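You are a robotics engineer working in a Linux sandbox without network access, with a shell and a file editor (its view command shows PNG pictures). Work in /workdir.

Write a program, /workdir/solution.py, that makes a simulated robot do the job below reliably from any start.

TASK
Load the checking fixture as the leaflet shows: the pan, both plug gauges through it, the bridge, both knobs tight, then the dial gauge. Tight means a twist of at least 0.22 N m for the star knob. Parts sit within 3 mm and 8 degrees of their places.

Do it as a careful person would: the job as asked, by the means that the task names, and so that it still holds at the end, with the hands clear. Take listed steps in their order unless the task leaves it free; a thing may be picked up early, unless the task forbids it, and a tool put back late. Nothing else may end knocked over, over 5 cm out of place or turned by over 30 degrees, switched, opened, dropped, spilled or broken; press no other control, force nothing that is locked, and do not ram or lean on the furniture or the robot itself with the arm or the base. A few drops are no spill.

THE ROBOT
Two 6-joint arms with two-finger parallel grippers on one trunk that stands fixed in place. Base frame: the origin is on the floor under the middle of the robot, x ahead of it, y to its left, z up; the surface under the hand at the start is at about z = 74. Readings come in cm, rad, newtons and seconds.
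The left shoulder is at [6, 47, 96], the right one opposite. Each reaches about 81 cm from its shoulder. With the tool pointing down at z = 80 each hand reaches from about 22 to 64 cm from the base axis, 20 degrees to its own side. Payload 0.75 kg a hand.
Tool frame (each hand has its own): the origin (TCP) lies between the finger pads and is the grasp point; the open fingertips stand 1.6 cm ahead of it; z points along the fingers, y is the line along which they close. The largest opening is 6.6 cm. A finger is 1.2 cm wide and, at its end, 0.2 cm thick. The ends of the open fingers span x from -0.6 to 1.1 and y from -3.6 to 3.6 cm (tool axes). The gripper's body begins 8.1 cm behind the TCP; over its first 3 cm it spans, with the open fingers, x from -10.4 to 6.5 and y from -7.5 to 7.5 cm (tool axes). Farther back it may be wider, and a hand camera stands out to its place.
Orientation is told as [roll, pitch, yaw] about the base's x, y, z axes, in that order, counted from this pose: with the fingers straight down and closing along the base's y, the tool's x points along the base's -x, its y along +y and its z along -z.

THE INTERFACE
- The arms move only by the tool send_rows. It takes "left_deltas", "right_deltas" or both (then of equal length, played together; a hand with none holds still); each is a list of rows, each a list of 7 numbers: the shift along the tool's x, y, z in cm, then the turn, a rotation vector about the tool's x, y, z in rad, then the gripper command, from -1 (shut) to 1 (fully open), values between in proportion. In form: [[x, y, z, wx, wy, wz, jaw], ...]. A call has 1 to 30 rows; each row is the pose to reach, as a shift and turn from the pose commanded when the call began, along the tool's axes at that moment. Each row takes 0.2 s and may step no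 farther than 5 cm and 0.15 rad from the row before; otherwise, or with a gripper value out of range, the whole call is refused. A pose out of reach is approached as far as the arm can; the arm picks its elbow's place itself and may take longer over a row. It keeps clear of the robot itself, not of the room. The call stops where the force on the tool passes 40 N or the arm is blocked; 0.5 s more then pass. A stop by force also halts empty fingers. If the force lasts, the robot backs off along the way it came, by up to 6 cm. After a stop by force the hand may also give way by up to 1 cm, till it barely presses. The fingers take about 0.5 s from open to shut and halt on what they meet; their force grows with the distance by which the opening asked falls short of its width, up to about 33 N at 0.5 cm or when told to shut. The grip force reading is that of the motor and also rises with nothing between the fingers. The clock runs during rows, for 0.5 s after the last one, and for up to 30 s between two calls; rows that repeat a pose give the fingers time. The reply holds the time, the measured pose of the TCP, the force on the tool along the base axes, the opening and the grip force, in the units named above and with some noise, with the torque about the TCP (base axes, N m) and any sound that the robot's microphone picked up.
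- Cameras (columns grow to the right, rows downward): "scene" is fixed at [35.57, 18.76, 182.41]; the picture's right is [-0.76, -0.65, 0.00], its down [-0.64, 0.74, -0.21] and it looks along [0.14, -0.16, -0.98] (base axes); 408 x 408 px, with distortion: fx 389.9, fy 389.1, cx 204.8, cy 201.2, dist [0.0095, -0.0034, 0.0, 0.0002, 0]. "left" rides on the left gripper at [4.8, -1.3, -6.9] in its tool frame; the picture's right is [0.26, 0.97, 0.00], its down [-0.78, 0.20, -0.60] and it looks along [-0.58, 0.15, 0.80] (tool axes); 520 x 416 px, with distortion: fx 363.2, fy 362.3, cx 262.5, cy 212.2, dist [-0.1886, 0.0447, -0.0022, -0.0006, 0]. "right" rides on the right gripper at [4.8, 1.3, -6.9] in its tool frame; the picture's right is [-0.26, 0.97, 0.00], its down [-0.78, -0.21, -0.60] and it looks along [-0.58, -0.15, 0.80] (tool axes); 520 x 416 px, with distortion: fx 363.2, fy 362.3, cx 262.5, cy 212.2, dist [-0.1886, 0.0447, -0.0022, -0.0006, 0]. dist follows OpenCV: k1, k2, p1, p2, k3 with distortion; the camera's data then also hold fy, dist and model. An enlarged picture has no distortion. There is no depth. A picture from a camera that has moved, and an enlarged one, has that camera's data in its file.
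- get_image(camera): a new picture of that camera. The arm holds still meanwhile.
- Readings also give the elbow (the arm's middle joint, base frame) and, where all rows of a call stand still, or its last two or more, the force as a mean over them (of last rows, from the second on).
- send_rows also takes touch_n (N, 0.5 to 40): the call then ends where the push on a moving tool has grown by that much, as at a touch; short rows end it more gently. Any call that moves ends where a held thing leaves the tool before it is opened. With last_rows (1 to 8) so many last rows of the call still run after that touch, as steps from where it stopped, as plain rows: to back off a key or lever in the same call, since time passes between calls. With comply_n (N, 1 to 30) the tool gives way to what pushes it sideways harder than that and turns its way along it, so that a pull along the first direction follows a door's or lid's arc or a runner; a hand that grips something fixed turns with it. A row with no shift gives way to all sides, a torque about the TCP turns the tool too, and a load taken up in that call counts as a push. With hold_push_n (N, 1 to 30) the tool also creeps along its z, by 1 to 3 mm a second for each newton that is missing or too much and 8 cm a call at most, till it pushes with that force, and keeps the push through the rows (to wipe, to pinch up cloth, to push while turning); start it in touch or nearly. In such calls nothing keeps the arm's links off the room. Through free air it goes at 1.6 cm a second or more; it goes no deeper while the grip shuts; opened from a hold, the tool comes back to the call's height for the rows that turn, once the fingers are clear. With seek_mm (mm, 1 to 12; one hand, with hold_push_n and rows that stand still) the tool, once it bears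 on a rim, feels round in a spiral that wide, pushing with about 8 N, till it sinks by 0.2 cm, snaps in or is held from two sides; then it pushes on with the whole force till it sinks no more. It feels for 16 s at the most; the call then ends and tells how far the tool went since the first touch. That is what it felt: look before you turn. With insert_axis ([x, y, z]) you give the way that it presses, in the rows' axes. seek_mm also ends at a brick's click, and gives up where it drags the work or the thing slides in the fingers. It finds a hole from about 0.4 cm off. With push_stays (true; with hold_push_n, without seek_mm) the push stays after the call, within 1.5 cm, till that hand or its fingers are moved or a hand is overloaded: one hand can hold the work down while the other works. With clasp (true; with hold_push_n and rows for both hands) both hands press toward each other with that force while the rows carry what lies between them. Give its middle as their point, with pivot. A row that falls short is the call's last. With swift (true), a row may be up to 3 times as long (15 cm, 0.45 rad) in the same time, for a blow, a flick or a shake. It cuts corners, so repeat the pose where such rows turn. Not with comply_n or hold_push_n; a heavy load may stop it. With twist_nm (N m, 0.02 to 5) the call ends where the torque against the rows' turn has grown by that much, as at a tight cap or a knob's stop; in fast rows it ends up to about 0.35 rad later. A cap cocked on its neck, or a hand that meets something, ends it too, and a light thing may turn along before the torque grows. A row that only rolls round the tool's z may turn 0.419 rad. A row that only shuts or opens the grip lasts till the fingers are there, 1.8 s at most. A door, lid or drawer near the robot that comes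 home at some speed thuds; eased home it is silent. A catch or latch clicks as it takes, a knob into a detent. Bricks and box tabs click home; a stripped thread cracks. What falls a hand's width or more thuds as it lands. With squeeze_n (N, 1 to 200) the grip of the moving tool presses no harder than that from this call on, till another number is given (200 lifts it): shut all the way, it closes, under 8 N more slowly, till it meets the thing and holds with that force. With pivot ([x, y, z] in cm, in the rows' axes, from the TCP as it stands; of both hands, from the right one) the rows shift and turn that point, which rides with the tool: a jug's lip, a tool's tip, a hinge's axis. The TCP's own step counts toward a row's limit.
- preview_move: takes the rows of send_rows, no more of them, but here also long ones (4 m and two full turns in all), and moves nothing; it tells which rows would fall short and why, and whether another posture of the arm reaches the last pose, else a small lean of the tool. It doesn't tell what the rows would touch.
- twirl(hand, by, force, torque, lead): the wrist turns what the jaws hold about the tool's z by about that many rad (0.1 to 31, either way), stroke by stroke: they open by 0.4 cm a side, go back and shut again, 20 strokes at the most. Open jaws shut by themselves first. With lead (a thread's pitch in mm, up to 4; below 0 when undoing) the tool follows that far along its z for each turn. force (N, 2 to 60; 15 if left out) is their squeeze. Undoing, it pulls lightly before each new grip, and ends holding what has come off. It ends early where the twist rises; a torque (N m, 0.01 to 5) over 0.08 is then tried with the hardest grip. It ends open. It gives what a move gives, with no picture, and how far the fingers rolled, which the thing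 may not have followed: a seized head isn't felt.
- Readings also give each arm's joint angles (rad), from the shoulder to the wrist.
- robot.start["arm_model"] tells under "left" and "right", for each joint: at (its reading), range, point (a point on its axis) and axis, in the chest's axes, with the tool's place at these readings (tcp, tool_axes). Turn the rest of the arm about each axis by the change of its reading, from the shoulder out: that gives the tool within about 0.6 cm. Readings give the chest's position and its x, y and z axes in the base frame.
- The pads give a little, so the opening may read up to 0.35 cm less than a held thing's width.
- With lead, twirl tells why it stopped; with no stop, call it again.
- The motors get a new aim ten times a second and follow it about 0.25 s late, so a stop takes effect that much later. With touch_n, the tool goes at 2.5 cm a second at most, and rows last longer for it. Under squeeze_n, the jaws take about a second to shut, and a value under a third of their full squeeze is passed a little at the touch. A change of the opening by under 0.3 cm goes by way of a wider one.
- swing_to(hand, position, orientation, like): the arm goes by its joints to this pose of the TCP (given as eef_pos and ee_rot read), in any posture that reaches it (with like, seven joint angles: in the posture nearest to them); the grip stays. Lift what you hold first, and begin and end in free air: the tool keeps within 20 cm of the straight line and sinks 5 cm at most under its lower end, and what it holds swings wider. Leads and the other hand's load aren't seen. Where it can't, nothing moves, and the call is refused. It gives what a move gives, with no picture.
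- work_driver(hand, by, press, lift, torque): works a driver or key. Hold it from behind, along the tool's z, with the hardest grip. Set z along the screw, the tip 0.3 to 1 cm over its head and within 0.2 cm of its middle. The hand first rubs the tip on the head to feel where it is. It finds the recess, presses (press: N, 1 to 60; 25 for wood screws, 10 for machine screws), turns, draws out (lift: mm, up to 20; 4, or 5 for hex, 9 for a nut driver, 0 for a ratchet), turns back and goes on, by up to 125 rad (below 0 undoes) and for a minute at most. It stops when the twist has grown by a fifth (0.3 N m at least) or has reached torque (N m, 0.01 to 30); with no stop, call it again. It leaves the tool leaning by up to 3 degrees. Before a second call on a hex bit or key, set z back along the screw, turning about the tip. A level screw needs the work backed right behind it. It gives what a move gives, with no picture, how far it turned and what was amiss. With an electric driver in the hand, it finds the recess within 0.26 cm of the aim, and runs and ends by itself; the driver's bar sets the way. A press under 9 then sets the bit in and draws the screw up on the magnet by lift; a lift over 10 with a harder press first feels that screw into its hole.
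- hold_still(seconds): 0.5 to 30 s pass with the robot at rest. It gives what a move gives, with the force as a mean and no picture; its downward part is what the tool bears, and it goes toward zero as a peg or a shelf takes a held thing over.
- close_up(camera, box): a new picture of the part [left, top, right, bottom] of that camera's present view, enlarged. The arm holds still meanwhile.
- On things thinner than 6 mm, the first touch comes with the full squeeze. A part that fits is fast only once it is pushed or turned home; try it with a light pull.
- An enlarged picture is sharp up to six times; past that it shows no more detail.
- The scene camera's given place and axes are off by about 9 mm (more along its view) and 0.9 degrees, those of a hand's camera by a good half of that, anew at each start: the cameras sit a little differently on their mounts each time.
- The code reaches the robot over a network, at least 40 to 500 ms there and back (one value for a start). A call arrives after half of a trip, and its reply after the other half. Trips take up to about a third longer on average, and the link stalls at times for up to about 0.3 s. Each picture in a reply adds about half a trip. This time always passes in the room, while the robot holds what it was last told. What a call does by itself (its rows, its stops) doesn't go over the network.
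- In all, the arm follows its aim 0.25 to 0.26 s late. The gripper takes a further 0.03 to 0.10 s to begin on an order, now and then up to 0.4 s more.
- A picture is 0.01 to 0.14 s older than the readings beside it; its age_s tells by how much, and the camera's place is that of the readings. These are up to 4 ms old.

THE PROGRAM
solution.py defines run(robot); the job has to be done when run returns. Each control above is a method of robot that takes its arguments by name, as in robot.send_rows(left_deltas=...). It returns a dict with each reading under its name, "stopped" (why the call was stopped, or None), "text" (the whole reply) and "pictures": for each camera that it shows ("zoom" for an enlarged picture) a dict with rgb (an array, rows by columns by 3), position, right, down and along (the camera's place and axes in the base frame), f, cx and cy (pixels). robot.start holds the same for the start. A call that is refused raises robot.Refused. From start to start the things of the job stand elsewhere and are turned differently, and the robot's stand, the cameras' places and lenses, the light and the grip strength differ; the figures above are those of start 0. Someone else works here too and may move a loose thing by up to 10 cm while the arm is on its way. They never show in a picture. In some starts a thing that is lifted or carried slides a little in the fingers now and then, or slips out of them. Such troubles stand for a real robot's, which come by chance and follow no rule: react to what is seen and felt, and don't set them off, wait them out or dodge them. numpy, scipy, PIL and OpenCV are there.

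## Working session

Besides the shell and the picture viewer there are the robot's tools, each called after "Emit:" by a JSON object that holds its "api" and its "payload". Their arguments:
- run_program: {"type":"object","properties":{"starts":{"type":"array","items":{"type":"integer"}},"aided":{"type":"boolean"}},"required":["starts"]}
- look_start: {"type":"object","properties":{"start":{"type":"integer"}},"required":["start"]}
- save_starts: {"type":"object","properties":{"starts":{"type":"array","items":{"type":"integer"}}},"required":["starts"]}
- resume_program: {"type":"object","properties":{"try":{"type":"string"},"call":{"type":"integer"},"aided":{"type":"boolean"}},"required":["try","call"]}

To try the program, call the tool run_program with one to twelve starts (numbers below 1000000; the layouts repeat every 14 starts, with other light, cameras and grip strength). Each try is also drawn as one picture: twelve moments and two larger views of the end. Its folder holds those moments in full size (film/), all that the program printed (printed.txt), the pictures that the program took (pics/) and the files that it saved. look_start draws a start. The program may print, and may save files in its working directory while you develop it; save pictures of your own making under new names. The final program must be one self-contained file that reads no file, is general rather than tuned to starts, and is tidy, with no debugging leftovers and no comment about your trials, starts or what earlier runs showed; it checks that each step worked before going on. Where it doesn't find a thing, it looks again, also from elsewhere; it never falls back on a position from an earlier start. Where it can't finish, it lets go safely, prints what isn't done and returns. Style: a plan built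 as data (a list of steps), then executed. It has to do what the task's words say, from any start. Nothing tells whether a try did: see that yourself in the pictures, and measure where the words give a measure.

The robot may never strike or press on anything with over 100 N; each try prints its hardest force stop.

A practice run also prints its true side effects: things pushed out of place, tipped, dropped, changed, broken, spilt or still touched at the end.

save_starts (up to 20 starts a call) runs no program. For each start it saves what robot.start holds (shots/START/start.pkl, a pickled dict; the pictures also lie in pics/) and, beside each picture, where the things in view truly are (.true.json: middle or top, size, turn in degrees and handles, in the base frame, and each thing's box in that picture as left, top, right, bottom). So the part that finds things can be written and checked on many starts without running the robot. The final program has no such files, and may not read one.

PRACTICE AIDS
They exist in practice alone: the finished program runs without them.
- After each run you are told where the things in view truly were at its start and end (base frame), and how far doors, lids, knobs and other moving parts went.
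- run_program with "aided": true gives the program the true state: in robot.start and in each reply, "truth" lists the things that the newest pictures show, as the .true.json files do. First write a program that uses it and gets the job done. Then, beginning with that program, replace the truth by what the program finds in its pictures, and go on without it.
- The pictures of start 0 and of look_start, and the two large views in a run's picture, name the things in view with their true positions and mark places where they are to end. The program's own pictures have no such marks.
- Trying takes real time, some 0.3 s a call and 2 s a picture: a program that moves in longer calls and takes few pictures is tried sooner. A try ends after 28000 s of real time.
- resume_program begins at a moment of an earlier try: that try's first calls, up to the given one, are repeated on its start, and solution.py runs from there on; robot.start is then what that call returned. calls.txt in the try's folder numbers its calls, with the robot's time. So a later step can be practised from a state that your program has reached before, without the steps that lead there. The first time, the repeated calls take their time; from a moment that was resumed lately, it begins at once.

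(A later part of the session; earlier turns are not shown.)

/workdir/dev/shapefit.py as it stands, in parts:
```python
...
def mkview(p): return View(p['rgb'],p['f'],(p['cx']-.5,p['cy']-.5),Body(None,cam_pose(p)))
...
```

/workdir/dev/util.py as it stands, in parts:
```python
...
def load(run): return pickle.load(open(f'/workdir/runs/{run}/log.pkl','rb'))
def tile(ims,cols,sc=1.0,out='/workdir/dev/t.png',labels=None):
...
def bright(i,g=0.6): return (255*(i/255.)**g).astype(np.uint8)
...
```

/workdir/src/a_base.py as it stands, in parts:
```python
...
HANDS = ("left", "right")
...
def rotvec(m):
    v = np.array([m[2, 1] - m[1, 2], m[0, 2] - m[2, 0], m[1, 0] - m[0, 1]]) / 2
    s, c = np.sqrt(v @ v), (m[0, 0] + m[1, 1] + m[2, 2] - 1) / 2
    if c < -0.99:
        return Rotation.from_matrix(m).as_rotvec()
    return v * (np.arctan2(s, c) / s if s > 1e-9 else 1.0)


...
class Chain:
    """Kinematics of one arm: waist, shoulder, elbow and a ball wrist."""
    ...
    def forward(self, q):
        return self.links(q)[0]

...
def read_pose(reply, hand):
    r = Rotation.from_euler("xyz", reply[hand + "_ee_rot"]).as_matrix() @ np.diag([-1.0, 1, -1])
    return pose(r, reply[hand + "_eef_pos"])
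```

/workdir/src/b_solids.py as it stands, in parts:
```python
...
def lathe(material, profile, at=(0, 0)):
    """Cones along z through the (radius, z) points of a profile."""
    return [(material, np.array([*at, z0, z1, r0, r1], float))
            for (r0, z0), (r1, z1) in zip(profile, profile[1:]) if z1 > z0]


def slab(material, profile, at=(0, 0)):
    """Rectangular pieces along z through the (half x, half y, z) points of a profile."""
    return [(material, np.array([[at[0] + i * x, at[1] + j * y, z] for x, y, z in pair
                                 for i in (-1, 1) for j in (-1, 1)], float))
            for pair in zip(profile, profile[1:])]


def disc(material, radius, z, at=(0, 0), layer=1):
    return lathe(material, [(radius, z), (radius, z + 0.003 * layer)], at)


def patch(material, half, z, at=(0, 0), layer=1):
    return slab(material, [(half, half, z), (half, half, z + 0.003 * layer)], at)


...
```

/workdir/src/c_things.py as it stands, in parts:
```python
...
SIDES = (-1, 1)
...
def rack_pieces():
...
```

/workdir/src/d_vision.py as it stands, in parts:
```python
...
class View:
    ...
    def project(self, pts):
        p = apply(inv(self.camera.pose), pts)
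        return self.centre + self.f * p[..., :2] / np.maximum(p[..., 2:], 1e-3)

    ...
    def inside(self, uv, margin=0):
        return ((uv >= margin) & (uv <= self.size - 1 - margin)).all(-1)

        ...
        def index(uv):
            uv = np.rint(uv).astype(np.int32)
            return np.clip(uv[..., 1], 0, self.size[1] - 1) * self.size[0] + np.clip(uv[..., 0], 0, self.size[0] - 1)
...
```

```bash
cd /workdir && cat src/c_things.py src/d_vision.py
```

```text
# ---------------------------------------------------------------- the things of the job
TABLE = 74.0
ROUND_AT, SQUARE_AT = (-2.8, 4.5), (2.8, -4.5)      # the bushes, and the holes in the pan
STUD_Y, BUSH_TOP, POST_TOP, STUD_TOP = 10.6, 3.18, 6.0, 8.6
PAN_FLOOR, BRIDGE_TOP = 0.2, 1.2
PAD = np.array([0.3, 0.0, 1.0])                     # middle of the fingertips' pads in the tool frame
SIDES = (-1, 1)


def square(profile):
    return [(r, r, z) for r, z in profile]


def block(material, x, y, z):
    return [(material, np.array([[a, b, c] for a in x for b in y for c in z], float))]


def fixture_pieces():
    top = 1.98
    pieces = slab("blue", [(8.14, 13.945, 0), (8.14, 13.945, top - 0.06), (8.08, 13.885, top)])
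    pieces += lathe("green", [(1.27, top), (1.27, BUSH_TOP)], ROUND_AT) + disc("hole", 0.635, BUSH_TOP, ROUND_AT)
    pieces += slab("yellow", square([(1.29, top), (1.29, BUSH_TOP)]), SQUARE_AT)
    pieces += patch("hole", 0.635, BUSH_TOP, SQUARE_AT)
    for i in SIDES:
        pieces += lathe("black", [(0.98, top), (0.98, POST_TOP)], (0, i * STUD_Y))
        pieces += lathe("steel", [(0.39, POST_TOP), (0.39, STUD_TOP - 0.2), (0.3, STUD_TOP)], (0, i * STUD_Y))
        pieces += lathe("steel", [(0.855, top), (0.855, BUSH_TOP)], (3.0 * i, 5.0 * i))
        for j in SIDES:
            pieces += lathe("any", [(0.43, top), (0.43, top + 0.1)], (6.805 * i, 12.505 * j))
            for at in ((5.57 * i, 4.8 * j), (2.6 * i, 8.07 * j)):
                pieces += lathe("steel", [(0.49, top), (0.49, 3.82), (0.17, 4.8)], at)
    return pieces


def rack_pieces():
    pieces = slab("wood", [(6.4, 9.4, 0), (6.4, 9.4, 1.6)])
    pieces += lathe("black", [(0.85, 1.6), (0.85, 5.6)], (2.8, -6.0)) + disc("hole", 0.5, 5.6, (2.8, -6.0))
    pieces += disc("hole", 0.7, 1.6, (-3.4, 6.4)) + patch("hole", 0.7, 1.6, (-3.4, 0.0))
    for y in (0.4, 6.4):
        pieces += lathe("steel", [(0.35, 1.6), (0.35, 2.3)], (2.8, y))
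    for i in SIDES:
        for j in SIDES:
            pieces += lathe("black", [(0.43, 1.6), (0.43, 1.7)], (5.5 * i, 8.5 * j))
    return pieces


def pan_pieces():
    pieces = slab("steel", [(5.0, 7.5, 0), (5.0, 7.5, PAN_FLOOR)])
    for i in SIDES:
        pieces += block("steel", (4.8 * i, 5.0 * i), (-7.5, 7.5), (0, 2.8))
        pieces += block("steel", (-5.0, 5.0), (7.3 * i, 7.5 * i), (0, 2.8))
    for layer, (material, r) in enumerate((("green", 1.185), ("steel", 0.865), ("any", 0.635)), 1):
        pieces += disc(material, r, PAN_FLOOR, ROUND_AT, layer)
    for layer, (material, r) in enumerate((("yellow", 1.145), ("steel", 0.835), ("any", 0.645)), 1):
        pieces += patch(material, r, PAN_FLOOR, SQUARE_AT, layer)
    return pieces


def bridge_pieces():
    pieces = slab("orange", [(1.295, 12.2, 0.015), (1.295, 12.2, BRIDGE_TOP - 0.015)])
    for y, r in ((-STUD_Y, 0.44), (0, 0.41), (STUD_Y, 0.44)):
        pieces += disc("hole", r, BRIDGE_TOP - 0.015, (0, y)) + disc("hole", r, 0.012, (0, y))
    return pieces


def knob_pieces():
    def grip(r):
        return [(r - 0.18, 0.8), (r, 0.96), (r, 1.86), (r - 0.1, 1.98)]
    pieces = lathe("brass", [(0.853, 0), (0.853, 0.8)]) + lathe("black", grip(1.537))
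    pieces += disc("hole", 0.44, 1.98) + disc("hole", 0.44, -0.003)
    for a in np.arange(6) * np.pi / 3:
        pieces += lathe("black", grip(0.705), (0.995 * np.cos(a), 0.995 * np.sin(a)))
    return pieces


def dial_pieces():
    stem = [(0.1, 0), (0.2, 0.18), (0.2, 1.8), (0.29, 1.8), (0.4, 1.9), (0.4, 3.78), (0.7, 3.78), (0.7, 4.38)]
    case = [(1.955, 4.38), (2.1, 4.525), (2.1, 5.865), (1.965, 6.0)]
    return lathe("steel", stem) + lathe("black", case) + disc("white", 1.914, 6.0)


def finger_pieces(side):
    """A finger as stacked sections (z, x from, x to, y from, y to), y counted from its tip's inner edge."""
    sections = [(1.583, -0.185, 0.818, 0.0, 0.175), (-3.0, -1.87, 1.72, 0.482, 2.23), (-3.7, -2.15, 1.85, 0.53, 2.5),
                (-4.6, -2.5, 2.62, 0.68, 2.65), (-5.2, -2.7, 2.73, 0.72, 2.72), (-7.3, -2.0, 2.3, 0.75, 2.75)]
    rings = [[[x, side * y, z] for x in (x0, x1) for y in (y0, y1)] for z, x0, x1, y0, y1 in sections]
    return [("finger", np.array(a + b)) for a, b in zip(rings, rings[1:])]


PIN = [(0.48, 0), (0.6, 0.12), (0.6, 1.2)]
PALM_PIECES = (block("any", (-2.1, 2.1), (-7.7, 7.7), (-10.2, -7.3)) + block("any", (-4.0, 3.6), (-3.6, 3.6), (-22, -8.5))
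               + block("any", (-11.3, -4.0), (-2.6, 2.6), (-14.0, -9.3)))
LENS_PIECES = block("any", (2.1, 6.6), (-2.6, 2.6), (-9.6, -7.0))
FINGERS = {side: Shape(finger_pieces(side), 0.2) for side in SIDES}
PALM = Shape(PALM_PIECES, 1.0)
FOREARM = Shape(block("any", (-3.5, 3.5), (-4.5, 4.5), (-32, 2)), 1.5)
FIXTURE = Shape(fixture_pieces(), 0.3)
RACK = Shape(rack_pieces(), 0.3)
LEAFLET = Shape([("white", np.array([[x, 21.0 * i, z] for x, z in ((0, 0), (13.0, 26.6), (24.0, 0)) for i in SIDES]))], 0.6)
STAND = Shape(block("any", (-20, 19.5), (-66, 66), (TABLE, TABLE + 10)), 3.0)
SHAPES = {
    "pan": Shape(pan_pieces(), 0.25),
    "round plug gauge": Shape(lathe("steel", PIN) + lathe("green", [(0.83, 1.2), (0.892, 1.27), (0.892, 4.3), (0.8, 4.4)]), 0.2),
    "square plug gauge": Shape(slab("steel", square(PIN)) + slab("yellow", square([(0.824, 1.2), (0.824, 4.33), (0.76, 4.4)])), 0.2),
    "bridge": Shape(bridge_pieces(), 0.2),
    "star knob": Shape(knob_pieces(), 0.2),
    "dial gauge": Shape(dial_pieces(), 0.2),
}


# ---------------------------------------------------------------- fitting models to pictures
# Paint as (log red/green, log blue/green): its hue, the spread of that, and its least strength.
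PAINT = {"blue": ((-0.56, 0.42), 0.45, 0.36), "green": ((-0.8, -0.58), 0.4, 0.25),
         "yellow": ((0.17, -1.25), 0.3, 0.45), "orange": ((0.62, -0.95), 0.3, 0.62),
         "wood": ((0.24, -0.36), 0.4, 0.18), "brass": ((0.28, -1.0), 0.5, 0.2)}
DARKNESS = np.array([{"hole": 2, "black": 1, "finger": 1, "white": -1}.get(m, 0) for m in MATERIALS])


def step_up(x, at, width):
    return 0.5 + 0.5 * np.tanh((x - at) / width)


class View:
    """An undistorted picture and the body of the camera that took it."""

    def __init__(self, rgb, f, centre, camera, tint=(0.0, 0.0)):
        self.rgb, self.f, self.centre, self.camera, self.tint = rgb, f, np.array(centre, float), camera, tint
        self.size = np.array(rgb.shape[1::-1])
        self.smooth = cv2.GaussianBlur(rgb.astype(np.float32), (0, 0), 0.8)
        log = np.log(self.smooth + 10)
        self.light = np.log(self.smooth.mean(2) + 10)
        self.chroma = np.dstack([log[..., 0] - log[..., 1], log[..., 2] - log[..., 1]]) - np.float32(tint)
        strength = np.hypot(self.chroma[..., 0], self.chroma[..., 1])
        hue = np.arctan2(self.chroma[..., 1], self.chroma[..., 0])
        self.like = np.ones((len(MATERIALS),) + hue.shape, np.float32)
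        for name, ((u, v), spread, least) in PAINT.items():
            off = np.abs(wrap(hue - float(np.arctan2(v, u))))
            self.like[MAT[name]] = step_up(strength, least, least / 3) * step_up(-off, -spread, spread / 3)
        self.smaller = {}

    def shrunk(self, by):
        if by == 1:
            return self
        if by not in self.smaller:
            w, h = self.size // by
            rgb = cv2.resize(self.rgb[:h * by, :w * by], (w, h), interpolation=cv2.INTER_AREA)
            self.smaller[by] = View(rgb, self.f / by, (self.centre + 0.5) / by - 0.5, self.camera, self.tint)
        self.smaller[by].camera = self.camera
        return self.smaller[by]

    @property
    def eye(self):
        return self.camera.pose[:3, 3]

    def project(self, pts):
        p = apply(inv(self.camera.pose), pts)
        return self.centre + self.f * p[..., :2] / np.maximum(p[..., 2:], 1e-3)

    def rays(self, uv):
        d = (np.asarray(uv, float) - self.centre) / self.f
        return unit(np.concatenate([d, np.ones_like(d[..., :1])], -1)) @ self.camera.pose[:3, :3].T

    def on_level(self, uv, z):
        d = self.rays(uv)
        return self.eye + d * ((z - self.eye[2]) / d[..., 2:])

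    def inside(self, uv, margin=0):
        return ((uv >= margin) & (uv <= self.size - 1 - margin)).all(-1)

    def border(self, a, b, mat_a, mat_b):
        """How well (0 to 1) pixels a and b look like two sides of a border between these materials."""
        def index(uv):
            uv = np.rint(uv).astype(np.int32)
            return np.clip(uv[..., 1], 0, self.size[1] - 1) * self.size[0] + np.clip(uv[..., 0], 0, self.size[0] - 1)
        a, b = index(a), index(b)
        light, chroma, like = self.light.ravel(), self.chroma.view(np.complex64).ravel(), self.like.ravel()
        mat_a, mat_b = mat_a[:, None], mat_b[:, None]
        lighter = light[a] - light[b]
        contrast = lighter ** 2 + np.abs(chroma[a] - chroma[b]) ** 2
        score = contrast / (contrast + 0.03)
        order = np.sign(DARKNESS[mat_b] - DARKNESS[mat_a]).astype(np.float32)
        score *= np.clip(1 + 6 * order * lighter, 0.1, 1)
        for own, other, mat, beside in ((a, b, mat_a, mat_b), (b, a, mat_b, mat_a)):
            score *= 0.15 + 0.85 * like[mat * light.size + own]
            exclusive = (mat >= MAT["blue"]) & (beside != MAT["hole"]) & (beside != MAT["any"])
            score *= 1 - np.float32(0.6) * exclusive * like[mat * light.size + other]
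        return score


class Edges:
    """The borders between materials that a body should show in a view."""

    def __init__(self, view, body, scene, side=2.0):
        t, eye = body.pose, view.eye
        local, tangents = body.shape.outline(apply(inv(t), eye))
        pts = apply(t, local)
        uv = view.project(pts)
        keep = view.inside(uv, 3)
        local, pts, uv = local[keep], pts[keep], uv[keep]
        along = unit(view.project(pts + 0.01 * tangents[keep] @ t[:3, :3].T) - uv)
        normal = along[:, ::-1] * [1, -1]
        bodies = [body] + [b for b in scene if b is not body]
        rays = view.rays(np.vstack([uv, uv - side * normal, uv + side * normal,
                                    uv - 0.1 * normal, uv + 0.1 * normal]))
        depth, material, _ = (x.reshape(5, -1) for x in cast(bodies, eye, rays))
        keep = (depth[0] > np.linalg.norm(pts - eye, axis=1) - 0.04) & (material[1] != material[2])
        keep &= (material[3] == material[1]) & (material[4] == material[2])
        keep &= (DARKNESS[material[1]] != 1) | (DARKNESS[material[2]] != 1)
        self.view, self.body, self.side = view, body, side
        self.local, self.uv, self.normal = local[keep], uv[keep], normal[keep]
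        self.mat_a, self.mat_b = material[1, keep], material[2, keep]

    def scores(self, shifts, pick=slice(None)):
        """Border scores of the points, moved by shifts (pixels)."""
        uv, d = self.uv[pick, None] + shifts, self.side * self.normal[pick, None]
        return self.view.border(uv - d, uv + d, self.mat_a[pick], self.mat_b[pick])

    def search(self, reach):
        """Finds the likeliest three borders along each point's normal."""
        s = np.arange(-reach - 2, reach + 3)
        shifts = s[None, :, None] * self.normal[:, None]
        along = (self.normal[:, ::-1] * [1, -1])[:, None]
        colour = sum(cv2.remap(self.view.smooth, (self.uv[:, None] + shifts + k * along).astype(np.float32), None,
                               cv2.INTER_LINEAR, borderMode=cv2.BORDER_REPLICATE) for k in (-1.5, 0, 1.5))
        slope = np.linalg.norm(colour[:, 2:] - colour[:, :-2], axis=2)
        before, here, after = slope[:, :-2], slope[:, 1:-1], slope[:, 2:]
        score = self.scores(shifts[:, 2:-2]) * ((here >= before) & (here > after))
        place = s[2:-2] + np.clip(0.5 * (after - before) / (2 * here - before - after + 1e-6), -0.5, 0.5)
        best = np.argsort(-score, axis=1)[:, :3]
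        self.score, self.place = np.take_along_axis(score, best, 1), np.take_along_axis(place, best, 1)

    def match(self, spread):
        """Offset (pixels) to the best border near each point as things now stand, and its weight."""
        pts = apply(self.body.pose, self.local)
        off = self.place - ((self.view.project(pts) - self.uv) * self.normal).sum(1)[:, None]
        self.noise = np.hypot(0.5, 0.012 * self.view.f / np.linalg.norm(pts - self.view.eye, axis=1))
        weight = self.score / (1 + (off / np.maximum(spread, 2.5 * self.noise)[:, None]) ** 2) ** 2
        best = weight.argmax(1)[:, None]
        return pts, np.take_along_axis(off, best, 1)[:, 0], np.take_along_axis(weight, best, 1)[:, 0]


def support(view, body, scene):
    """Share of the body's expected borders that the view shows, and how many it should show."""
    edges = Edges(view, body, scene)
    if not len(edges.uv):
        return 0.0, 0
    edges.search(4)
    return float(edges.match(2.0)[2].mean()), len(edges.uv)


def slide(view, bodies, scene, reach, most=250):
    """The shift in the picture (up to reach pixels) that suits the bodies' borders best, and its score."""
    shifts = np.mgrid[-reach:reach + 1, -reach:reach + 1].reshape(2, -1).T
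    sets = [Edges(view, body, scene, 1.3) for body in bodies]
    count = sum(len(e.uv) for e in sets)
    if count < 6:
        return np.zeros(2), 0.0
    score = np.vstack([e.scores(shifts[None], slice(None, None, 1 + count // most)) for e in sets]).mean(0)
    return shifts[score.argmax()].astype(float), float(score.max())


def fit(pairs, scene, free, reaches=(10, 5, 3)):
    """Moves the free bodies until the (view, body) pairs agree with the pictures.

    free maps a body to how far it may be off: three shifts and three turns along its own axes.
    Returns what the pictures alone tell about those numbers (an information matrix)."""
    slot = {body: 6 * i for i, body in enumerate(free)}
    origin = {body: body.local.copy() for body in free}
    stiffness = 1 / np.concatenate([np.asarray(s, float) for s in free.values()]) ** 2
    told = np.zeros((len(stiffness),) * 2)
    for reach in reaches:
        sets = [e for e in (Edges(view, body, scene) for view, body in pairs) if len(e.uv)]
        for edges in sets:
            edges.search(reach)
        for spread in reach * np.array([1.0, 0.7, 0.5, 0.35, 0.3]):
            told, pull = np.zeros_like(told), np.zeros(len(told))
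            for edges in sets:
                pts, off, weight = edges.match(spread)
                cam = edges.view.camera.pose
                p = apply(inv(cam), pts)
                g = np.column_stack([edges.normal, -(edges.normal * p[:, :2]).sum(1) / p[:, 2]])
                g = (g * edges.view.f / p[:, 2:]) @ cam[:3, :3].T
                jac = np.zeros((len(pts), len(told)))
                for sign, line in ((1, edges.body.lineage()), (-1, edges.view.camera.lineage())):
                    for body in line:
                        if body in slot:
                            t = body.pose
                            rows = np.hstack([g @ t[:3, :3], np.cross(pts - t[:3, 3], g) @ t[:3, :3]])
                            jac[:, slot[body]:slot[body] + 6] += sign * rows
                weight = weight ** 1.5 / (2 * edges.noise) ** 2
                told += jac.T @ (jac * weight[:, None])
                pull += jac.T @ (off * weight)
            moved = np.concatenate([twist(inv(origin[body]) @ body.local) for body in free])
            step = np.linalg.solve(told + np.diag(stiffness), pull - stiffness * moved)
            for body, i in slot.items():
                body.local = body.local @ pose(rot(step[i + 3:i + 6]), step[i:i + 3])
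    return told
```

```bash
cd /workdir && cat exp/lib0.py dev/util.py dev/shapefit.py dev/mos.py
```

```text
import pickle, time
class Dev:
    def __init__(s, robot):
        s.robot=robot; s.last=dict(robot.start); s.log=[]
        am=robot.start['arm_model']
        s.ch={h:Chain(am[h],np.array(robot.start['chest position'])) for h in HANDS}
        s.cmd={h:pose(np.diag([-1.,1,-1]),read_pose(robot.start,h)[:3,3]) for h in HANDS}
        s.jaw={h:1.0 for h in HANDS}
        s.log.append(dict(name='start',reply=robot.start))
    def call(s,name,tag=None,**kw):
        t=time.time()
        r=getattr(s.robot,name)(**kw)
        s.last.update(r)
        s.log.append(dict(name=name,kw=kw,tag=tag,reply=r,state={k:v for k,v in s.last.items() if k not in('pictures','arm_model')},cmd=dict(s.cmd),dt=time.time()-t))
        return r
    def rows(s,h,poses,jaw=None,tag=None,**kw):
        if jaw is not None: s.jaw[h]=jaw
        for i in range(0,len(poses),30):
            rows=[]
            for t in poses[i:i+30]:
                d=inv(s.cmd[h])@t
                rows.append([*map(float,d[:3,3]),*map(float,rotvec(d[:3,:3])),s.jaw[h]])
            s.cmd[h]=t
            r=s.call('send_rows',tag=tag,**{h+'_deltas':rows},**kw)
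        return r
    def go(s,h,T,jaw=None,tag=None):
        c=s.ch[h]; q0=c.inverse(s.cmd[h]); q1=c.inverse(T)
        assert q1 is not None
        n=1
        while True:
            u=np.arange(n+1)/n; u=u*u*(3-2*u)
            P=[c.forward(q0+(q1-q0)*k) for k in u]
            g=np.array([gap(a,b) for a,b in zip(P,P[1:])])
            if g[:,0].max()<4.5 and g[:,1].max()<0.14: break
            n+=1
        return s.rows(h,P[1:],jaw,tag)
    def aim(s,h,p,tilt,roll=0,side=0):
        c=s.ch[h]; d=np.array(p,float)-c.shoulder; hd=np.arctan2(d[1],d[0])
        return pose(rot(EZ*(hd+side))@rot(-EY*tilt)@np.diag([-1.,1,-1])@rot(EZ*roll),p)
    def zoom_at(s,p,half=34,tag=None):
        c=s.robot.start['pictures']['scene']; d=np.array(p)-c['position']
        u=c['cx']+c['f']*(d@c['right'])/(d@c['along']); v=c['cy']+c['f']*(d@c['down'])/(d@c['along'])
        return s.call('close_up',tag=tag,camera='scene',box=[int(np.clip(u-half,0,408-2*half))+k*2*half if j==0 else int(np.clip(v-half,0,408-2*half))+k*2*half for k in(0,1) for j in (0,1)])
    def save(s):
        pickle.dump(s.log,open('log.pkl','wb'))
def find_fixture(c):
    hsv=cv2.cvtColor(c['rgb'],cv2.COLOR_RGB2HSV)
    m=((hsv[...,0]>98)&(hsv[...,0]<115)&(hsv[...,1]>110)).astype(np.uint8)
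    n,l,st,ce=cv2.connectedComponentsWithStats(m); k=1+np.argmax(st[1:,4])
    v,u=np.nonzero(l==k)
    d=c['along']+((u-c['cx'])/c['f'])[:,None]*c['right']+((v-c['cy'])/c['f'])[:,None]*c['down']
    P=c['position']+d*((76-c['position'][2])/d[:,2])[:,None]
    return cv2.minAreaRect(P[:,:2].astype(np.float32))
def cam_pose(p): 
    u,_,vt=np.linalg.svd(np.column_stack([p['right'],p['down'],p['along']])); return pose(u@vt,p['position'])
import pickle, numpy as np, cv2, glob, sys
np.set_printoptions(precision=3,suppress=True,linewidth=170)
def load(run): return pickle.load(open(f'/workdir/runs/{run}/log.pkl','rb'))
def tile(ims,cols,sc=1.0,out='/workdir/dev/t.png',labels=None):
    h=max(i.shape[0] for i in ims); w=max(i.shape[1] for i in ims)
    rows=(len(ims)+cols-1)//cols; H,W=int(h*sc),int(w*sc)
    M=np.zeros((rows*H,cols*W,3),np.uint8)
    for k,i in enumerate(ims):
        if i.ndim==2: i=np.dstack([i]*3)
        i=cv2.resize(np.ascontiguousarray(i).astype(np.uint8),(int(i.shape[1]*sc),int(i.shape[0]*sc)),interpolation=cv2.INTER_CUBIC if sc>1 else cv2.INTER_AREA)
        cv2.putText(i,str(labels[k] if labels else k),(3,14),0,0.45,(255,255,0),1)
        M[(k//cols)*H:(k//cols)*H+i.shape[0],(k%cols)*W:(k%cols)*W+i.shape[1]]=i
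    cv2.imwrite(out,M[:,:,::-1])
def bright(i,g=0.6): return (255*(i/255.)**g).astype(np.uint8)
def gn(f,x,it=5,scale=None,nprior=0):
    x=np.array(x,float)
    for _ in range(it):
        r=f(x)
        if _<3: J=np.column_stack([(f(x+1e-5*e)-r)/1e-5 for e in np.eye(len(x))])
        w=np.ones(len(r))
        if scale and _>0: w[:len(r)-nprior]=1/np.sqrt(1+(r[:len(r)-nprior]/scale)**2)
        x=x-np.linalg.solve(J.T@(J*w[:,None]),J.T@(r*w))
    return x
import sys; sys.path.insert(0,'/workdir/dev')
from util import *
for f in ('a_base','b_solids','c_things','d_vision'): exec(open(f'/workdir/src/{f}.py').read())
exec(open('/workdir/exp/lib0.py').read())
from scipy.spatial import cKDTree
def mkview(p): return View(p['rgb'],p['f'],(p['cx']-.5,p['cy']-.5),Body(None,cam_pose(p)))
def overlay(view,bodies,scene,sc=2,allpts=False):
    im=cv2.resize(bright(view.rgb,.75),None,fx=sc,fy=sc,interpolation=cv2.INTER_CUBIC)
    for b in bodies:
        e=Edges(view,b,scene)
        if not len(e.uv): continue
        e.search(4); w=e.match(2.0)[2]
        for p,k in zip(e.uv,w):
            cv2.circle(im,tuple(np.round(((p+.5)*sc-.5)*16).astype(int)),16,(0,255,255) if k>.3 else (255,0,0),-1,cv2.LINE_AA,4)
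    return im
def nudge(view,body,scene,reach,by):
    s=view.shrunk(by); d,sc=slide(s,[body],scene,reach)
    c=apply(body.pose,body.shape.centre); uv=s.project(c)
    c2=s.eye+s.rays(uv+d)*np.linalg.norm(c-s.eye); body.local=shifted(body.local,c2-c); return sc
def shapefit(make,par,items,fixed=(),iters=6,reach=(6,5,4,3,3,3),sig=[3,3,3,.2,.2,.2]):
    """items: list of (view, body, scene); bodies may be shared between views"""
    names=[k for k in par if k not in fixed]; bodies=list({id(b):b for _,b,_ in items}.values())
    for it in range(iters):
        S=make(par); Sd=[make({**par,k:par[k]+1e-5}) for k in names]
        n=len(names); H=np.zeros((n+6*len(bodies),)*2); g_=np.zeros(len(H)); res=[]
        for b in bodies: b.shape=S
        for v,b,scene in items:
            e=Edges(v,b,scene)
            if len(e.uv)<5: continue
            rc=reach[min(it,len(reach)-1)]
            e.search(rc); pts,off,w=e.match(rc*.5); t=b.pose; eye=apply(inv(t),v.eye)
            base=S.outline(eye)[0]; idx=cKDTree(base).query(e.local)[1]
            cam=v.camera.pose; p=apply(inv(cam),pts)
            g=np.column_stack([e.normal,-(e.normal*p[:,:2]).sum(1)/p[:,2]]); g=(g*v.f/p[:,2:])@cam[:3,:3].T
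            J=np.zeros((len(pts),n+6))
            for j,s in enumerate(Sd):
                o=s.outline(eye)[0]
                q=o[cKDTree(o).query(e.local)[1]] if len(o)!=len(base) else o[idx]
                d=(q-e.local)/1e-5; d[np.abs(d).max(1)>20]=0
                J[:,j]=((d@t[:3,:3].T)*g).sum(1)
            J[:,n:]=np.hstack([g@t[:3,:3],np.cross(pts-t[:3,3],g)@t[:3,:3]])
            k=[id(x) for x in bodies].index(id(b)); ix=np.r_[0:n,n+6*k:n+6*k+6]
            ww=w**1.5/e.noise**2; H[np.ix_(ix,ix)]+=J.T@(J*ww[:,None]); g_[ix]+=J.T@(off*ww); res.append(w.mean())
        P=np.diag(np.r_[np.ones(n)/.1**2,np.tile(1/np.array(sig)**2,len(bodies))])
        st=np.linalg.solve(H+P,g_)
        for k,d in zip(names,st): par[k]+=d
        for k,b in enumerate(bodies):
            s=st[n+6*k:n+6*k+6]; b.local=b.local@pose(rot(s[3:]),s[:3])
    sd=np.sqrt(np.diag(np.linalg.inv(H+P)))
    print('support',np.round(np.mean(res),3),' '.join(f'{k}={par[k]:.3f}'+(f'(±{s:.2f})' if s>.01 else '') for k,s in zip(names,sd)))
    for b in bodies: b.shape=make(par)
    return par
from shapefit import *
def mosaic(pics):
    f=pics[0]['f']; cx=max(p['cx']*f/p['f'] for p in pics); cy=max(p['cy']*f/p['f'] for p in pics)
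    M=np.zeros((1224,1224,3),np.uint8)
    for p in pics:
        k=f/p['f']; cv2.warpAffine(p['rgb'],np.array([[k,0,cx-k*p['cx']],[0,k,cy-k*p['cy']]]),(1224,1224),M,cv2.INTER_LINEAR,cv2.BORDER_TRANSPARENT)
    return {**pics[0],'rgb':M,'cx':cx,'cy':cy}
L=load('007_start10'); p=mosaic([l['reply']['pictures']['zoom'] for l in L if l.get('tag')=='mosaic']); v=mkview(p)
x,y=np.mgrid[100:10:-.125,70:-70:-.125]
im=bright(cv2.remap(v.rgb,v.project(np.stack([x,y,0*x+74],-1)).astype(np.float32),None,cv2.INTER_CUBIC),.7); g=im.copy()
g[::80]=255; g[:,::80]=255; tile([cv2.addWeighted(im,.7,g,.3,0)],1,1.2)
```

```bash
cd /workdir && export OMP_NUM_THREADS=1 && cat exp/e5.py && ls runs/ runs/008_start14 && python3 - <<'E'
import sys; sys.path.insert(0,'dev')
from util import *
L=load('008_start14')
for l in L[:8]:
    print(l['name'],l.get('tag'),l.get('kw'), {k:(v['rgb'].shape,v['f']) for k,v in l['reply'].get('pictures',{}).items()})
print(L[0]['reply'].keys())
import json
am=L[0]['reply']['arm_model']
print(am['left']['range'],am['right']['range'])
E
cat shots/3/pics/*scene.true.json | head -c 2500
```

```text
def swing(D,h,T):
    e=Rotation.from_matrix(T[:3,:3]@np.diag([-1.,1,-1])).as_euler('xyz'); q=D.ch[h].inverse(T)
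    D.cmd[h]=T; return D.call('swing_to',tag='swing',hand=h,position=T[:3,3].tolist(),orientation=e.tolist(),like=np.insert(q,2,0).tolist())
def run(robot):
    D=Dev(robot)
    try:
        for h in HANDS: swing(D,h,D.aim(h,[24,-66*D.ch[h].sign,102],0))
        D.call('close_up',camera='scene',box=[0,0,408,408],tag='whole')
        for x in range(6):
            for y in range(6): D.call('close_up',camera='scene',box=[x*68,y*68,x*68+68,y*68+68],tag='mosaic')
    finally: D.save()
runs/:
002_start1
003_start10
004_start2
004_start5
004_start7
004_start9
005_start1
005_start12
005_start5
005_start9
006_start1
007_start0
007_start10
007_start7
008_start14
008_start16
008_start17
008_start18
008_start20
008_start21
008_start25
008_start7

runs/008_start14:
calls.txt
film
film.png
log.pkl
pics
printed.txt
solution.py
start None None {'scene': ((408, 408, 3), 410.0), 'right': ((416, 520, 3), 363.2), 'left': ((416, 520, 3), 363.2)}
swing_to swing {'hand': 'left', 'position': [24.0, 66.0, 102.0], 'orientation': [0.0, 0.0, 0.8124186125847132], 'like': [-0.8124186125847132, -0.310739281545426, 0.0, 2.0290666532900223, -0.0, 1.4232652818451967, -3.4588827585548144e-17]} {}
swing_to swing {'hand': 'right', 'position': [24.0, -66.0, 102.0], 'orientation': [0.0, 0.0, -0.8124186125847132], 'like': [-0.8124186125847132, -0.310739281545426, 0.0, 2.0290666532900223, 0.0, 1.4232652818451967, -3.4588827585548144e-17]} {}
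close_up whole {'camera': 'scene', 'box': [0, 0, 408, 408]} {'zoom': ((408, 408, 3), 410.0)}
close_up mosaic {'camera': 'scene', 'box': [0, 0, 68, 68]} {'zoom': ((408, 408, 3), 2463.5)}
close_up mosaic {'camera': 'scene', 'box': [0, 68, 68, 136]} {'zoom': ((408, 408, 3), 2460.5)}
close_up mosaic {'camera': 'scene', 'box': [0, 136, 68, 204]} {'zoom': ((408, 408, 3), 2457.6)}
close_up mosaic {'camera': 'scene', 'box': [0, 204, 68, 272]} {'zoom': ((408, 408, 3), 2457.6)}
dict_keys(['stopped', 'text', 'time_s', 'left_eef_pos', 'left_ee_rot', 'left_wrist_force', 'left_wrist_torque', 'left_gripper_width', 'left_grip_force', 'left_joint angles', 'left_elbow', 'right_eef_pos', 'right_ee_rot', 'right_wrist_force', 'right_wrist_torque', 'right_gripper_width', 'right_grip_force', 'right_joint angles', 'right_elbow', 'chest position', 'chest axes', 'truth', 'pictures', 'arm_model'])
[[-3.05433, 3.05433], [-1.81514, 1.22173], [0.0, 0.0], [0.03491, 3.10669], [-3.05433, 3.05433], [-1.8326, 2.19911], [-3.05433, 3.05433]] [[-3.05433, 3.05433], [-1.81514, 1.22173], [0.0, 0.0], [0.03491, 3.10669], [-3.05433, 3.05433], [-1.8326, 2.19911], [-3.05433, 3.05433]]
{"time_s": 0.0, "things": [{"name": "cover pan", "centre": [37.3, 26.8, 75.4], "size": [15.0, 10.0, 2.8], "yaw": 137.0, "tilt": 0, "foot_top_z": [74.0, 76.8], "box": [91, 266, 141, 332]}, {"name": "round plug gauge", "centre": [63.1, -28.0, 76.2], "size": [1.8, 1.8, 4.4], "yaw": 139.0, "tilt": 0, "foot_top_z": [74.0, 78.4], "box": [149, 88, 157, 100]}, {"name": "square plug gauge", "centre": [34.5, -34.6, 76.2], "size": [1.7, 1.7, 4.4], "yaw": -138.0, "tilt": 0, "foot_top_z": [74.0, 78.4], "box": [242, 118, 250, 130]}, {"name": "clamp bridge", "centre": [45.7, 13.8, 74.6], "size": [24.4, 2.6, 1.2], "yaw": -177.0, "tilt": 0, "foot_top_z":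 [74.0, 75.2], "box": [81, 216, 152, 265]}, {"name": "dial gauge", "centre": [45.3, -20.9, 76.3], "size": [4.2, 4.2, 6.0], "yaw": -162.0, "tilt": 42, "foot_top_z": [72.6, 80.0], "box": [180, 137, 195, 152]}, {"name": "star knob", "centre": [63.0, -43.5, 75.0], "size": [3.4, 3.4, 2.0], "yaw": 54.0, "tilt": 0, "foot_top_z": [74.0, 76.0], "box": [177, 52, 188, 64]}, {"name": "star knob", "centre": [50.4, -35.4, 76.6], "size": [3.4, 3.4, 2.0], "yaw": 90.0, "tilt": 0, "foot_top_z": [75.6, 77.6], "box": [196, 89, 207, 100]}]}
```

View /workdir/start0/pics/000_scene.png

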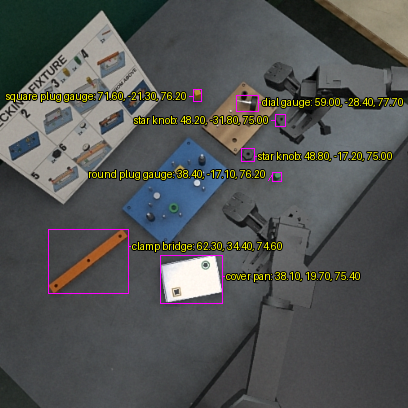

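```bash
cd /workdir && export OMP_NUM_THREADS=1 && cat > dev/mos6.py <<'E'
from shapefit import *
def mosaic(pics,N=2448):
    f=np.median([p['f'] for p in pics]); cx=max(p['cx']*f/p['f'] for p in pics); cy=max(p['cy']*f/p['f'] for p in pics)
    M=np.zeros((N,N,3),np.uint8)
    for p in pics:
        k=f/p['f']; cv2.warpAffine(p['rgb'],np.array([[k,0,cx-k*p['cx']],[0,k,cy-k*p['cy']]]),(N,N),M,cv2.INTER_LINEAR,cv2.BORDER_TRANSPARENT)
    return {**pics[0],'rgb':M,'cx':cx,'cy':cy,'f':f}
if __name__=='__main__':
    ims=[]
    for s in (14,16,17,18,20,21,25,7):
        L=load(f'008_start{s}'); w=[l['reply']['pictures']['zoom'] for l in L if l.get('tag')=='whole'][0]
        ims.append(bright(w['rgb'],.75))
    tile(ims,4,1.1,labels=[14,16,17,18,20,21,25,7])
E
cd dev && python3 mos6.py
```

```text
(no output)
```

View /workdir/dev/t.png

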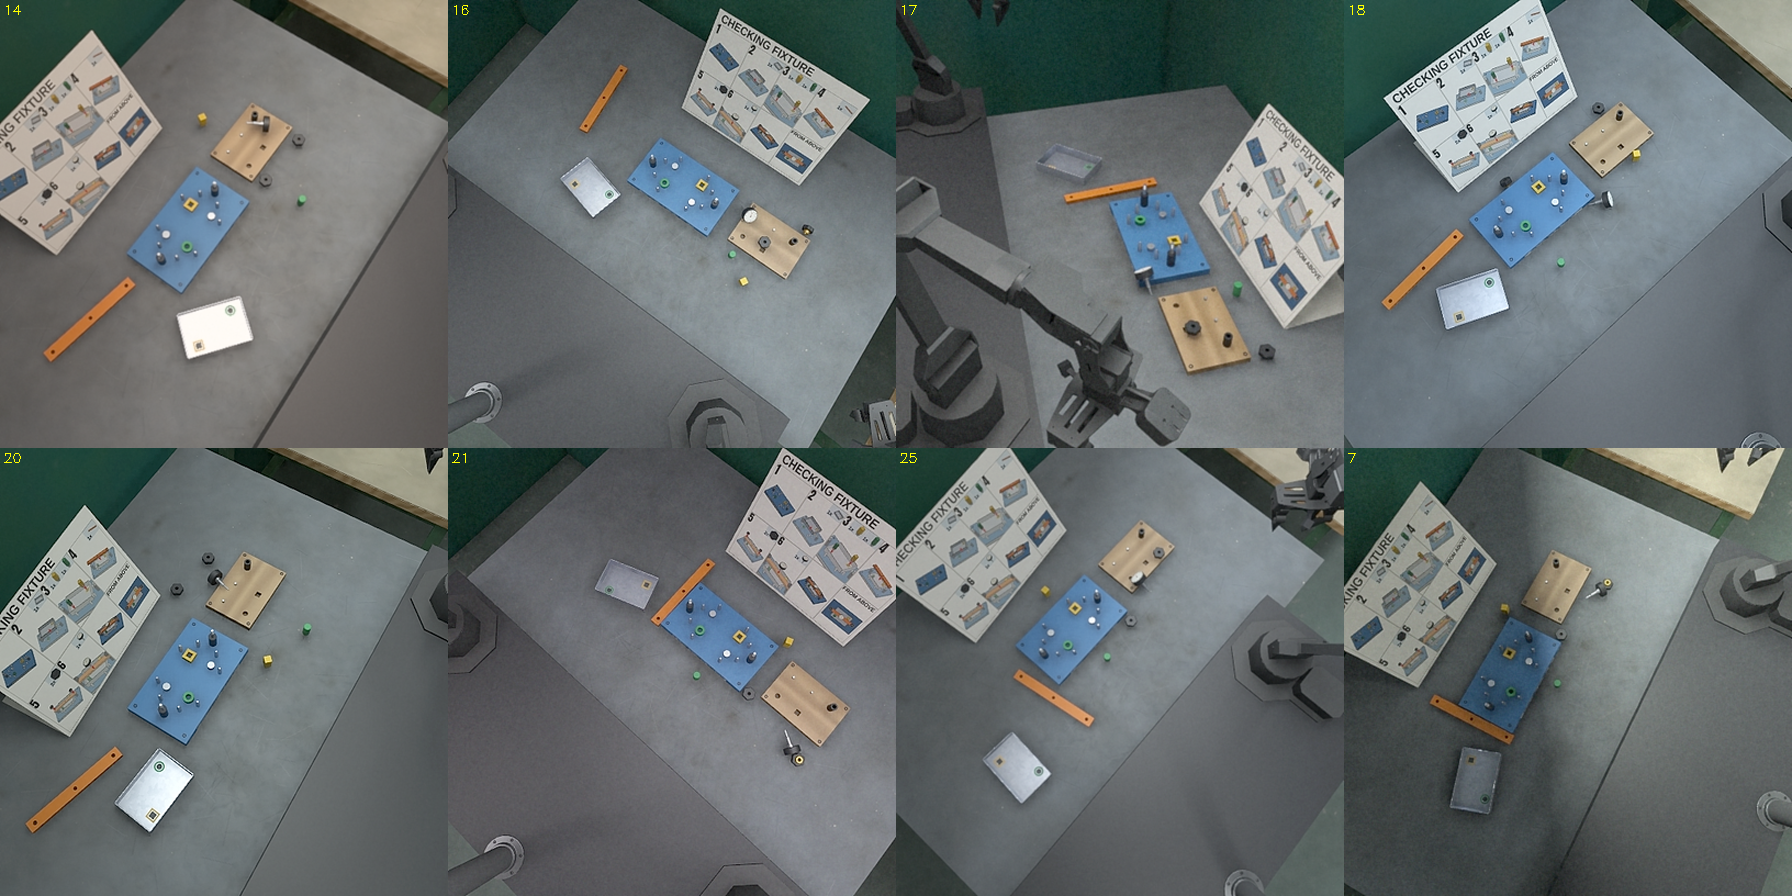

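```bash
cd /workdir && export OMP_NUM_THREADS=1 && cat > dev/mkfake.py <<'E'
from shapefit import *
import json
for s in (14,16,17,18,20,21,25,7):
    L=load(f'008_start{s}'); w=[l['reply']['pictures']['zoom'] for l in L if l.get('tag')=='whole'][0]
    pics=[l['reply']['pictures']['zoom'] for l in L if l.get('tag')=='mosaic']
    N=2448; M=cv2.resize(w['rgb'],(N,N),interpolation=cv2.INTER_LINEAR); f=w['f']*6; cx=w['cx']*6; cy=w['cy']*6
    gains=[]
    for p in pics:
        k=f/p['f']; A=np.array([[k,0,(cx-.5)-k*(p['cx']-.5)],[0,k,(cy-.5)-k*(p['cy']-.5)]])
        ref=cv2.warpAffine(M,A,(408,408),flags=cv2.INTER_LINEAR|cv2.WARP_INVERSE_MAP,borderMode=cv2.BORDER_REPLICATE)
        g=ref.mean((0,1))/p['rgb'].mean((0,1)); gains.append(g)
        cv2.warpAffine(np.clip(p['rgb']*g,0,255).astype(np.uint8),A,(N,N),M,cv2.INTER_NEAREST,cv2.BORDER_TRANSPARENT)
    gains=np.array(gains)
    st={k:v for k,v in L[0]['reply'].items()}; st.update({k:v for k,v in L[2]['state'].items() if k!='truth'})
    pickle.dump(dict(big={**w,'rgb':M,'f':f,'cx':cx,'cy':cy},whole=w,start=st),open(f'fake{s}.pkl','wb'))
    print(s,np.round(w['position']),w['f'],w['cx'],w['cy'],L[0]['reply']['pictures']['scene']['cx'],gains.min(0),gains.max(0),(gains[:,0]/gains[:,2]).std().round(3))
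L=load('006_start1'); st=L[0]['reply']
for h in HANDS:
    c=Chain(st['arm_model'][h],np.array(st['chest position'])); E=[]
    for l in L:
        r=l['reply']
        if h+'_joint angles' in r:
            t=c.forward(np.array(r[h+'_joint angles'])[c.JOINTS]); p=read_pose(r,h); E.append(np.r_[p[:3,3]-t[:3,3],rotvec(p[:3,:3]@t[:3,:3].T)*57.3])
    E=np.array(E); print(h,len(E),E.mean(0),E.std(0),c.shoulder,st['chest position'],st['arm_model'][h]['point'][1])
print(L[3]['reply']['text']); print(L[3]['reply']['left_joint angles'],L[3]['reply']['left_eef_pos'])
for s in range(14):
    st=pickle.load(open(f'/workdir/shots/{s}/start.pkl','rb')); print(st['chest position'],st['arm_model']['left']['point'][1],end=' ')
E
cd dev && python3 mkfake.py
```

```text
14 [ 31.  28. 180.] 410.0 204.8 201.1 204.8 [0.788 0.804 0.795] [1.231 1.229 1.229] 0.003
16 [ 21. -24. 182.] 351.5 204.8 201.1 204.8 [0.454 0.539 0.521] [0.875 0.875 0.882] 0.022
17 [  17. -106.  173.] 550.2 204.8 201.1 204.8 [0.475 0.617 0.601] [0.983 0.98  0.983] 0.059
18 [ 20.  16. 181.] 399.2 204.8 201.1 204.8 [0.787 0.83  0.824] [0.886 0.889 0.888] 0.008
20 [ 22.  31. 183.] 447.2 204.8 201.1 204.8 [0.76  0.801 0.796] [1.103 1.095 1.089] 0.013
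21 [ 21. -15. 176.] 354.1 204.8 201.1 204.8 [0.491 0.603 0.584] [0.909 0.906 0.907] 0.027
25 [ 22.  -4. 178.] 348.2 204.8 201.1 204.8 [0.959 0.951 0.953] [1.02  1.017 1.014] 0.003
7 [ 27.  12. 178.] 350.1 204.8 201.1 204.8 [0.803 0.828 0.819] [1.016 1.014 1.014] 0.004
left 70 [ 0.013  0.007  0.028  0.036 -0.046  0.021] [0.017 0.019 0.035 0.047 0.049 0.037] [ 6. 47. 96.] [0.01, -0.0, 95.99] [6.0, 47.0, 0.0]
right 70 [ 0.001  0.008  0.004  0.023 -0.031 -0.043] [0.027 0.025 0.044 0.061 0.063 0.06 ] [  6. -47.  96.] [0.01, -0.0, 95.99] [6.0, -47.0, 0.0]
time_s: 13.1
left_eef_pos: [35.11, 59.88, 99.57]
left_ee_rot: [-0.01, 0.03, 0.419]
left_wrist_force: [4.5, 3.1, -1.4]
left_wrist_torque: [0.09, -0.06, 0.03]
left_gripper_width: 6.6
left_grip_force: 0.0
left_joint angles: [-0.424, -0.091, 0.0, 1.892, 0.01, 1.37, -0.007]
left_elbow: [8.9, 48.29, 126.39]
right_eef_pos: [43.98, 0.08, 95.65]
right_ee_rot: [-0.941, -1.24, 2.192]
right_wrist_force: [1.5, -0.3, 2.3]
right_wrist_torque: [0.1, -0.07, 0.12]
right_gripper_width: 6.6
right_grip_force: 0.1
right_joint angles: [0.74, 0.511, 0.0, 1.778, 2.323, 0.675, -2.82]
right_elbow: [20.7, -33.59, 119.2]
right joints allow a turn about the tool's z of: [5.76, -0.175]
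chest position: [0.01, -0.0, 95.99]
chest axes: [[1.0, 0.0, 0.0], [0.0, 1.0, 0.0], [0.0, 0.0, 1.0]]
[-0.424, -0.091, 0.0, 1.892, 0.01, 1.37, -0.007] [35.11, 59.88, 99.57]
[0.01, 0.0, 95.99] [6.0, 47.0, 0.0] [0.01, -0.0, 95.99] [6.0, 47.0, 0.0] [0.01, 0.0, 95.99] [6.0, 47.0, 0.0] [0.02, -0.01, 95.99] [6.0, 47.0, 0.0] [0.01, -0.01, 96.0] [6.0, 47.0, 0.0] [0.01, -0.0, 96.0] [6.0, 47.0, 0.0] [0.0, 0.01, 95.99] [6.0, 47.0, 0.0] [0.0, 0.01, 96.0] [6.0, 47.0, 0.0] [-0.0, 0.02, 96.02] [6.0, 47.0, 0.0] [-0.01, -0.01, 96.0] [6.0, 47.0, 0.0] [-0.02, 0.02, 96.0] [6.0, 47.0, 0.0] [0.0, -0.01, 96.01] [6.0, 47.0, 0.0] [0.01, -0.01, 96.0] [6.0, 47.0, 0.0] [-0.01, 0.01, 96.01] [6.0, 47.0, 0.0] 
```

```bash
cd /workdir && export OMP_NUM_THREADS=1 && python3 - <<'E'
import re
p='src/c_things.py'; s=open(p).read()
a=s.index('def rack_pieces'); b=s.index('def pan_pieces')
s=s[:a]+'''def rack_pieces():
    pieces = slab("wood", [(6.49, 9.475, 0), (6.49, 9.475, 1.6)])
    pieces += lathe("black", [(0.87, 1.6), (0.87, 5.6)], (3.0, -5.5)) + disc("hole", 0.5, 5.6, (3.0, -5.5))
    pieces += disc("hole", 0.66, 1.6, (-3.5, 6.47)) + patch("hole", 0.685, 1.6, (-3.5, 0.0))
    for y in (0.48, 6.48):
        pieces += lathe("steel", [(0.33, 1.6), (0.33, 2.2)], (3.0, y))
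    for i in SIDES:
        for j in SIDES:
            pieces += lathe("any", [(0.43, 1.6), (0.43, 1.7)], (5.6 * i, 8.59 * j))
    return pieces


'''+s[b:]
open(p,'w').write(s)
p='src/d_vision.py'; s=open(p).read()
s=s.replace('''{"blue": ((-0.56, 0.42), 0.45, 0.36), "green": ((-0.8, -0.58), 0.4, 0.25),
         "yellow": ((0.17, -1.25), 0.3, 0.45)''','''{"blue": ((-0.39, 0.31), 0.45, 0.26), "green": ((-0.66, -0.4), 0.45, 0.22),
         "yellow": ((0.17, -1.0), 0.3, 0.45)''')
open(p,'w').write(s)
E
cat > dev/fake.py <<'E'
from shapefit import *
class Fake:
    class Refused(Exception): pass
    def __init__(s,n):
        s.d=pickle.load(open(f'/workdir/dev/fake{n}.pkl','rb')); s.start=s.d['start']; s.n=0
    def close_up(s,camera,box):
        s.n+=1
        if list(box)==[0,0,408,408]: return {'pictures':{'zoom':s.d['whole']}}
        b=s.d['big']; l,t,r,bo=[int(round(x*6)) for x in box]; k=408/(r-l); assert l>=0 and t>=0 and r<=2448 and bo<=2448
        rgb=cv2.resize(b['rgb'][t:bo,l:r],(408,408),interpolation=cv2.INTER_AREA)
        if k<.9: rgb=np.clip(cv2.GaussianBlur(rgb,(0,0),.7)+np.random.randn(408,408,3)*2,0,255).astype(np.uint8)
        return {'pictures':{'zoom':{**b,'rgb':rgb,'f':b['f']*k,'cx':(b['cx']-l)*k,'cy':(b['cy']-t)*k}}}
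STARTS=(14,16,17,18,20,21,25,7)
E
cd dev && python3 - <<'E'
from fake import *
ims=[]
for s in STARTS:
    v=mkview(Fake(s).d['whole'])
    x,y=np.mgrid[150:15:-.35,75:-75:-.35]
    uv=v.project(np.stack([x,y,0*x+74],-1)).astype(np.float32)
    ch=cv2.remap(v.chroma,uv,None,cv2.INTER_LINEAR); m=(x>22)&(x<68)&(abs(y)<55)&v.inside(uv)
    t=np.median(ch[m],0); ch=ch-t; l=cv2.remap(v.light,uv,None,cv2.INTER_LINEAR); l0=np.median(l[m])
    ml=(x>76)&(x<85)&(abs(y)<8); print(s,t,l0,np.median(ch[ml],0),np.percentile(l[ml],70)-l0)
    im=np.clip(np.dstack([128+ch[...,0]*400,128+(l-l0)*100,128+ch[...,1]*400]),0,255); ims.append(im)
tile(ims,4,1.0,labels=STARTS)
E
```

```text
14 [ 0.018 -0.03 ] 4.763952 [ 0.034 -0.012] 0.31605482
16 [-0.073  0.03 ] 4.700364 [ 0.064 -0.061] 0.3896618
17 [-0.041  0.015] 4.5989447 [ 0.054 -0.051] 0.6665435
18 [-0.119  0.073] 4.780627 [ 0.057 -0.06 ] 0.5385685
20 [-0.085  0.01 ] 4.6678386 [ 0.052 -0.054] 0.44636583
21 [-0.019  0.048] 4.6562524 [ 0.056 -0.055] 0.37760305
25 [-0.068  0.032] 4.593277 [ 0.051 -0.059] 0.44610977
7 [-0.085 -0.007] 4.181887 [ 0.063 -0.064] 0.7158656
```

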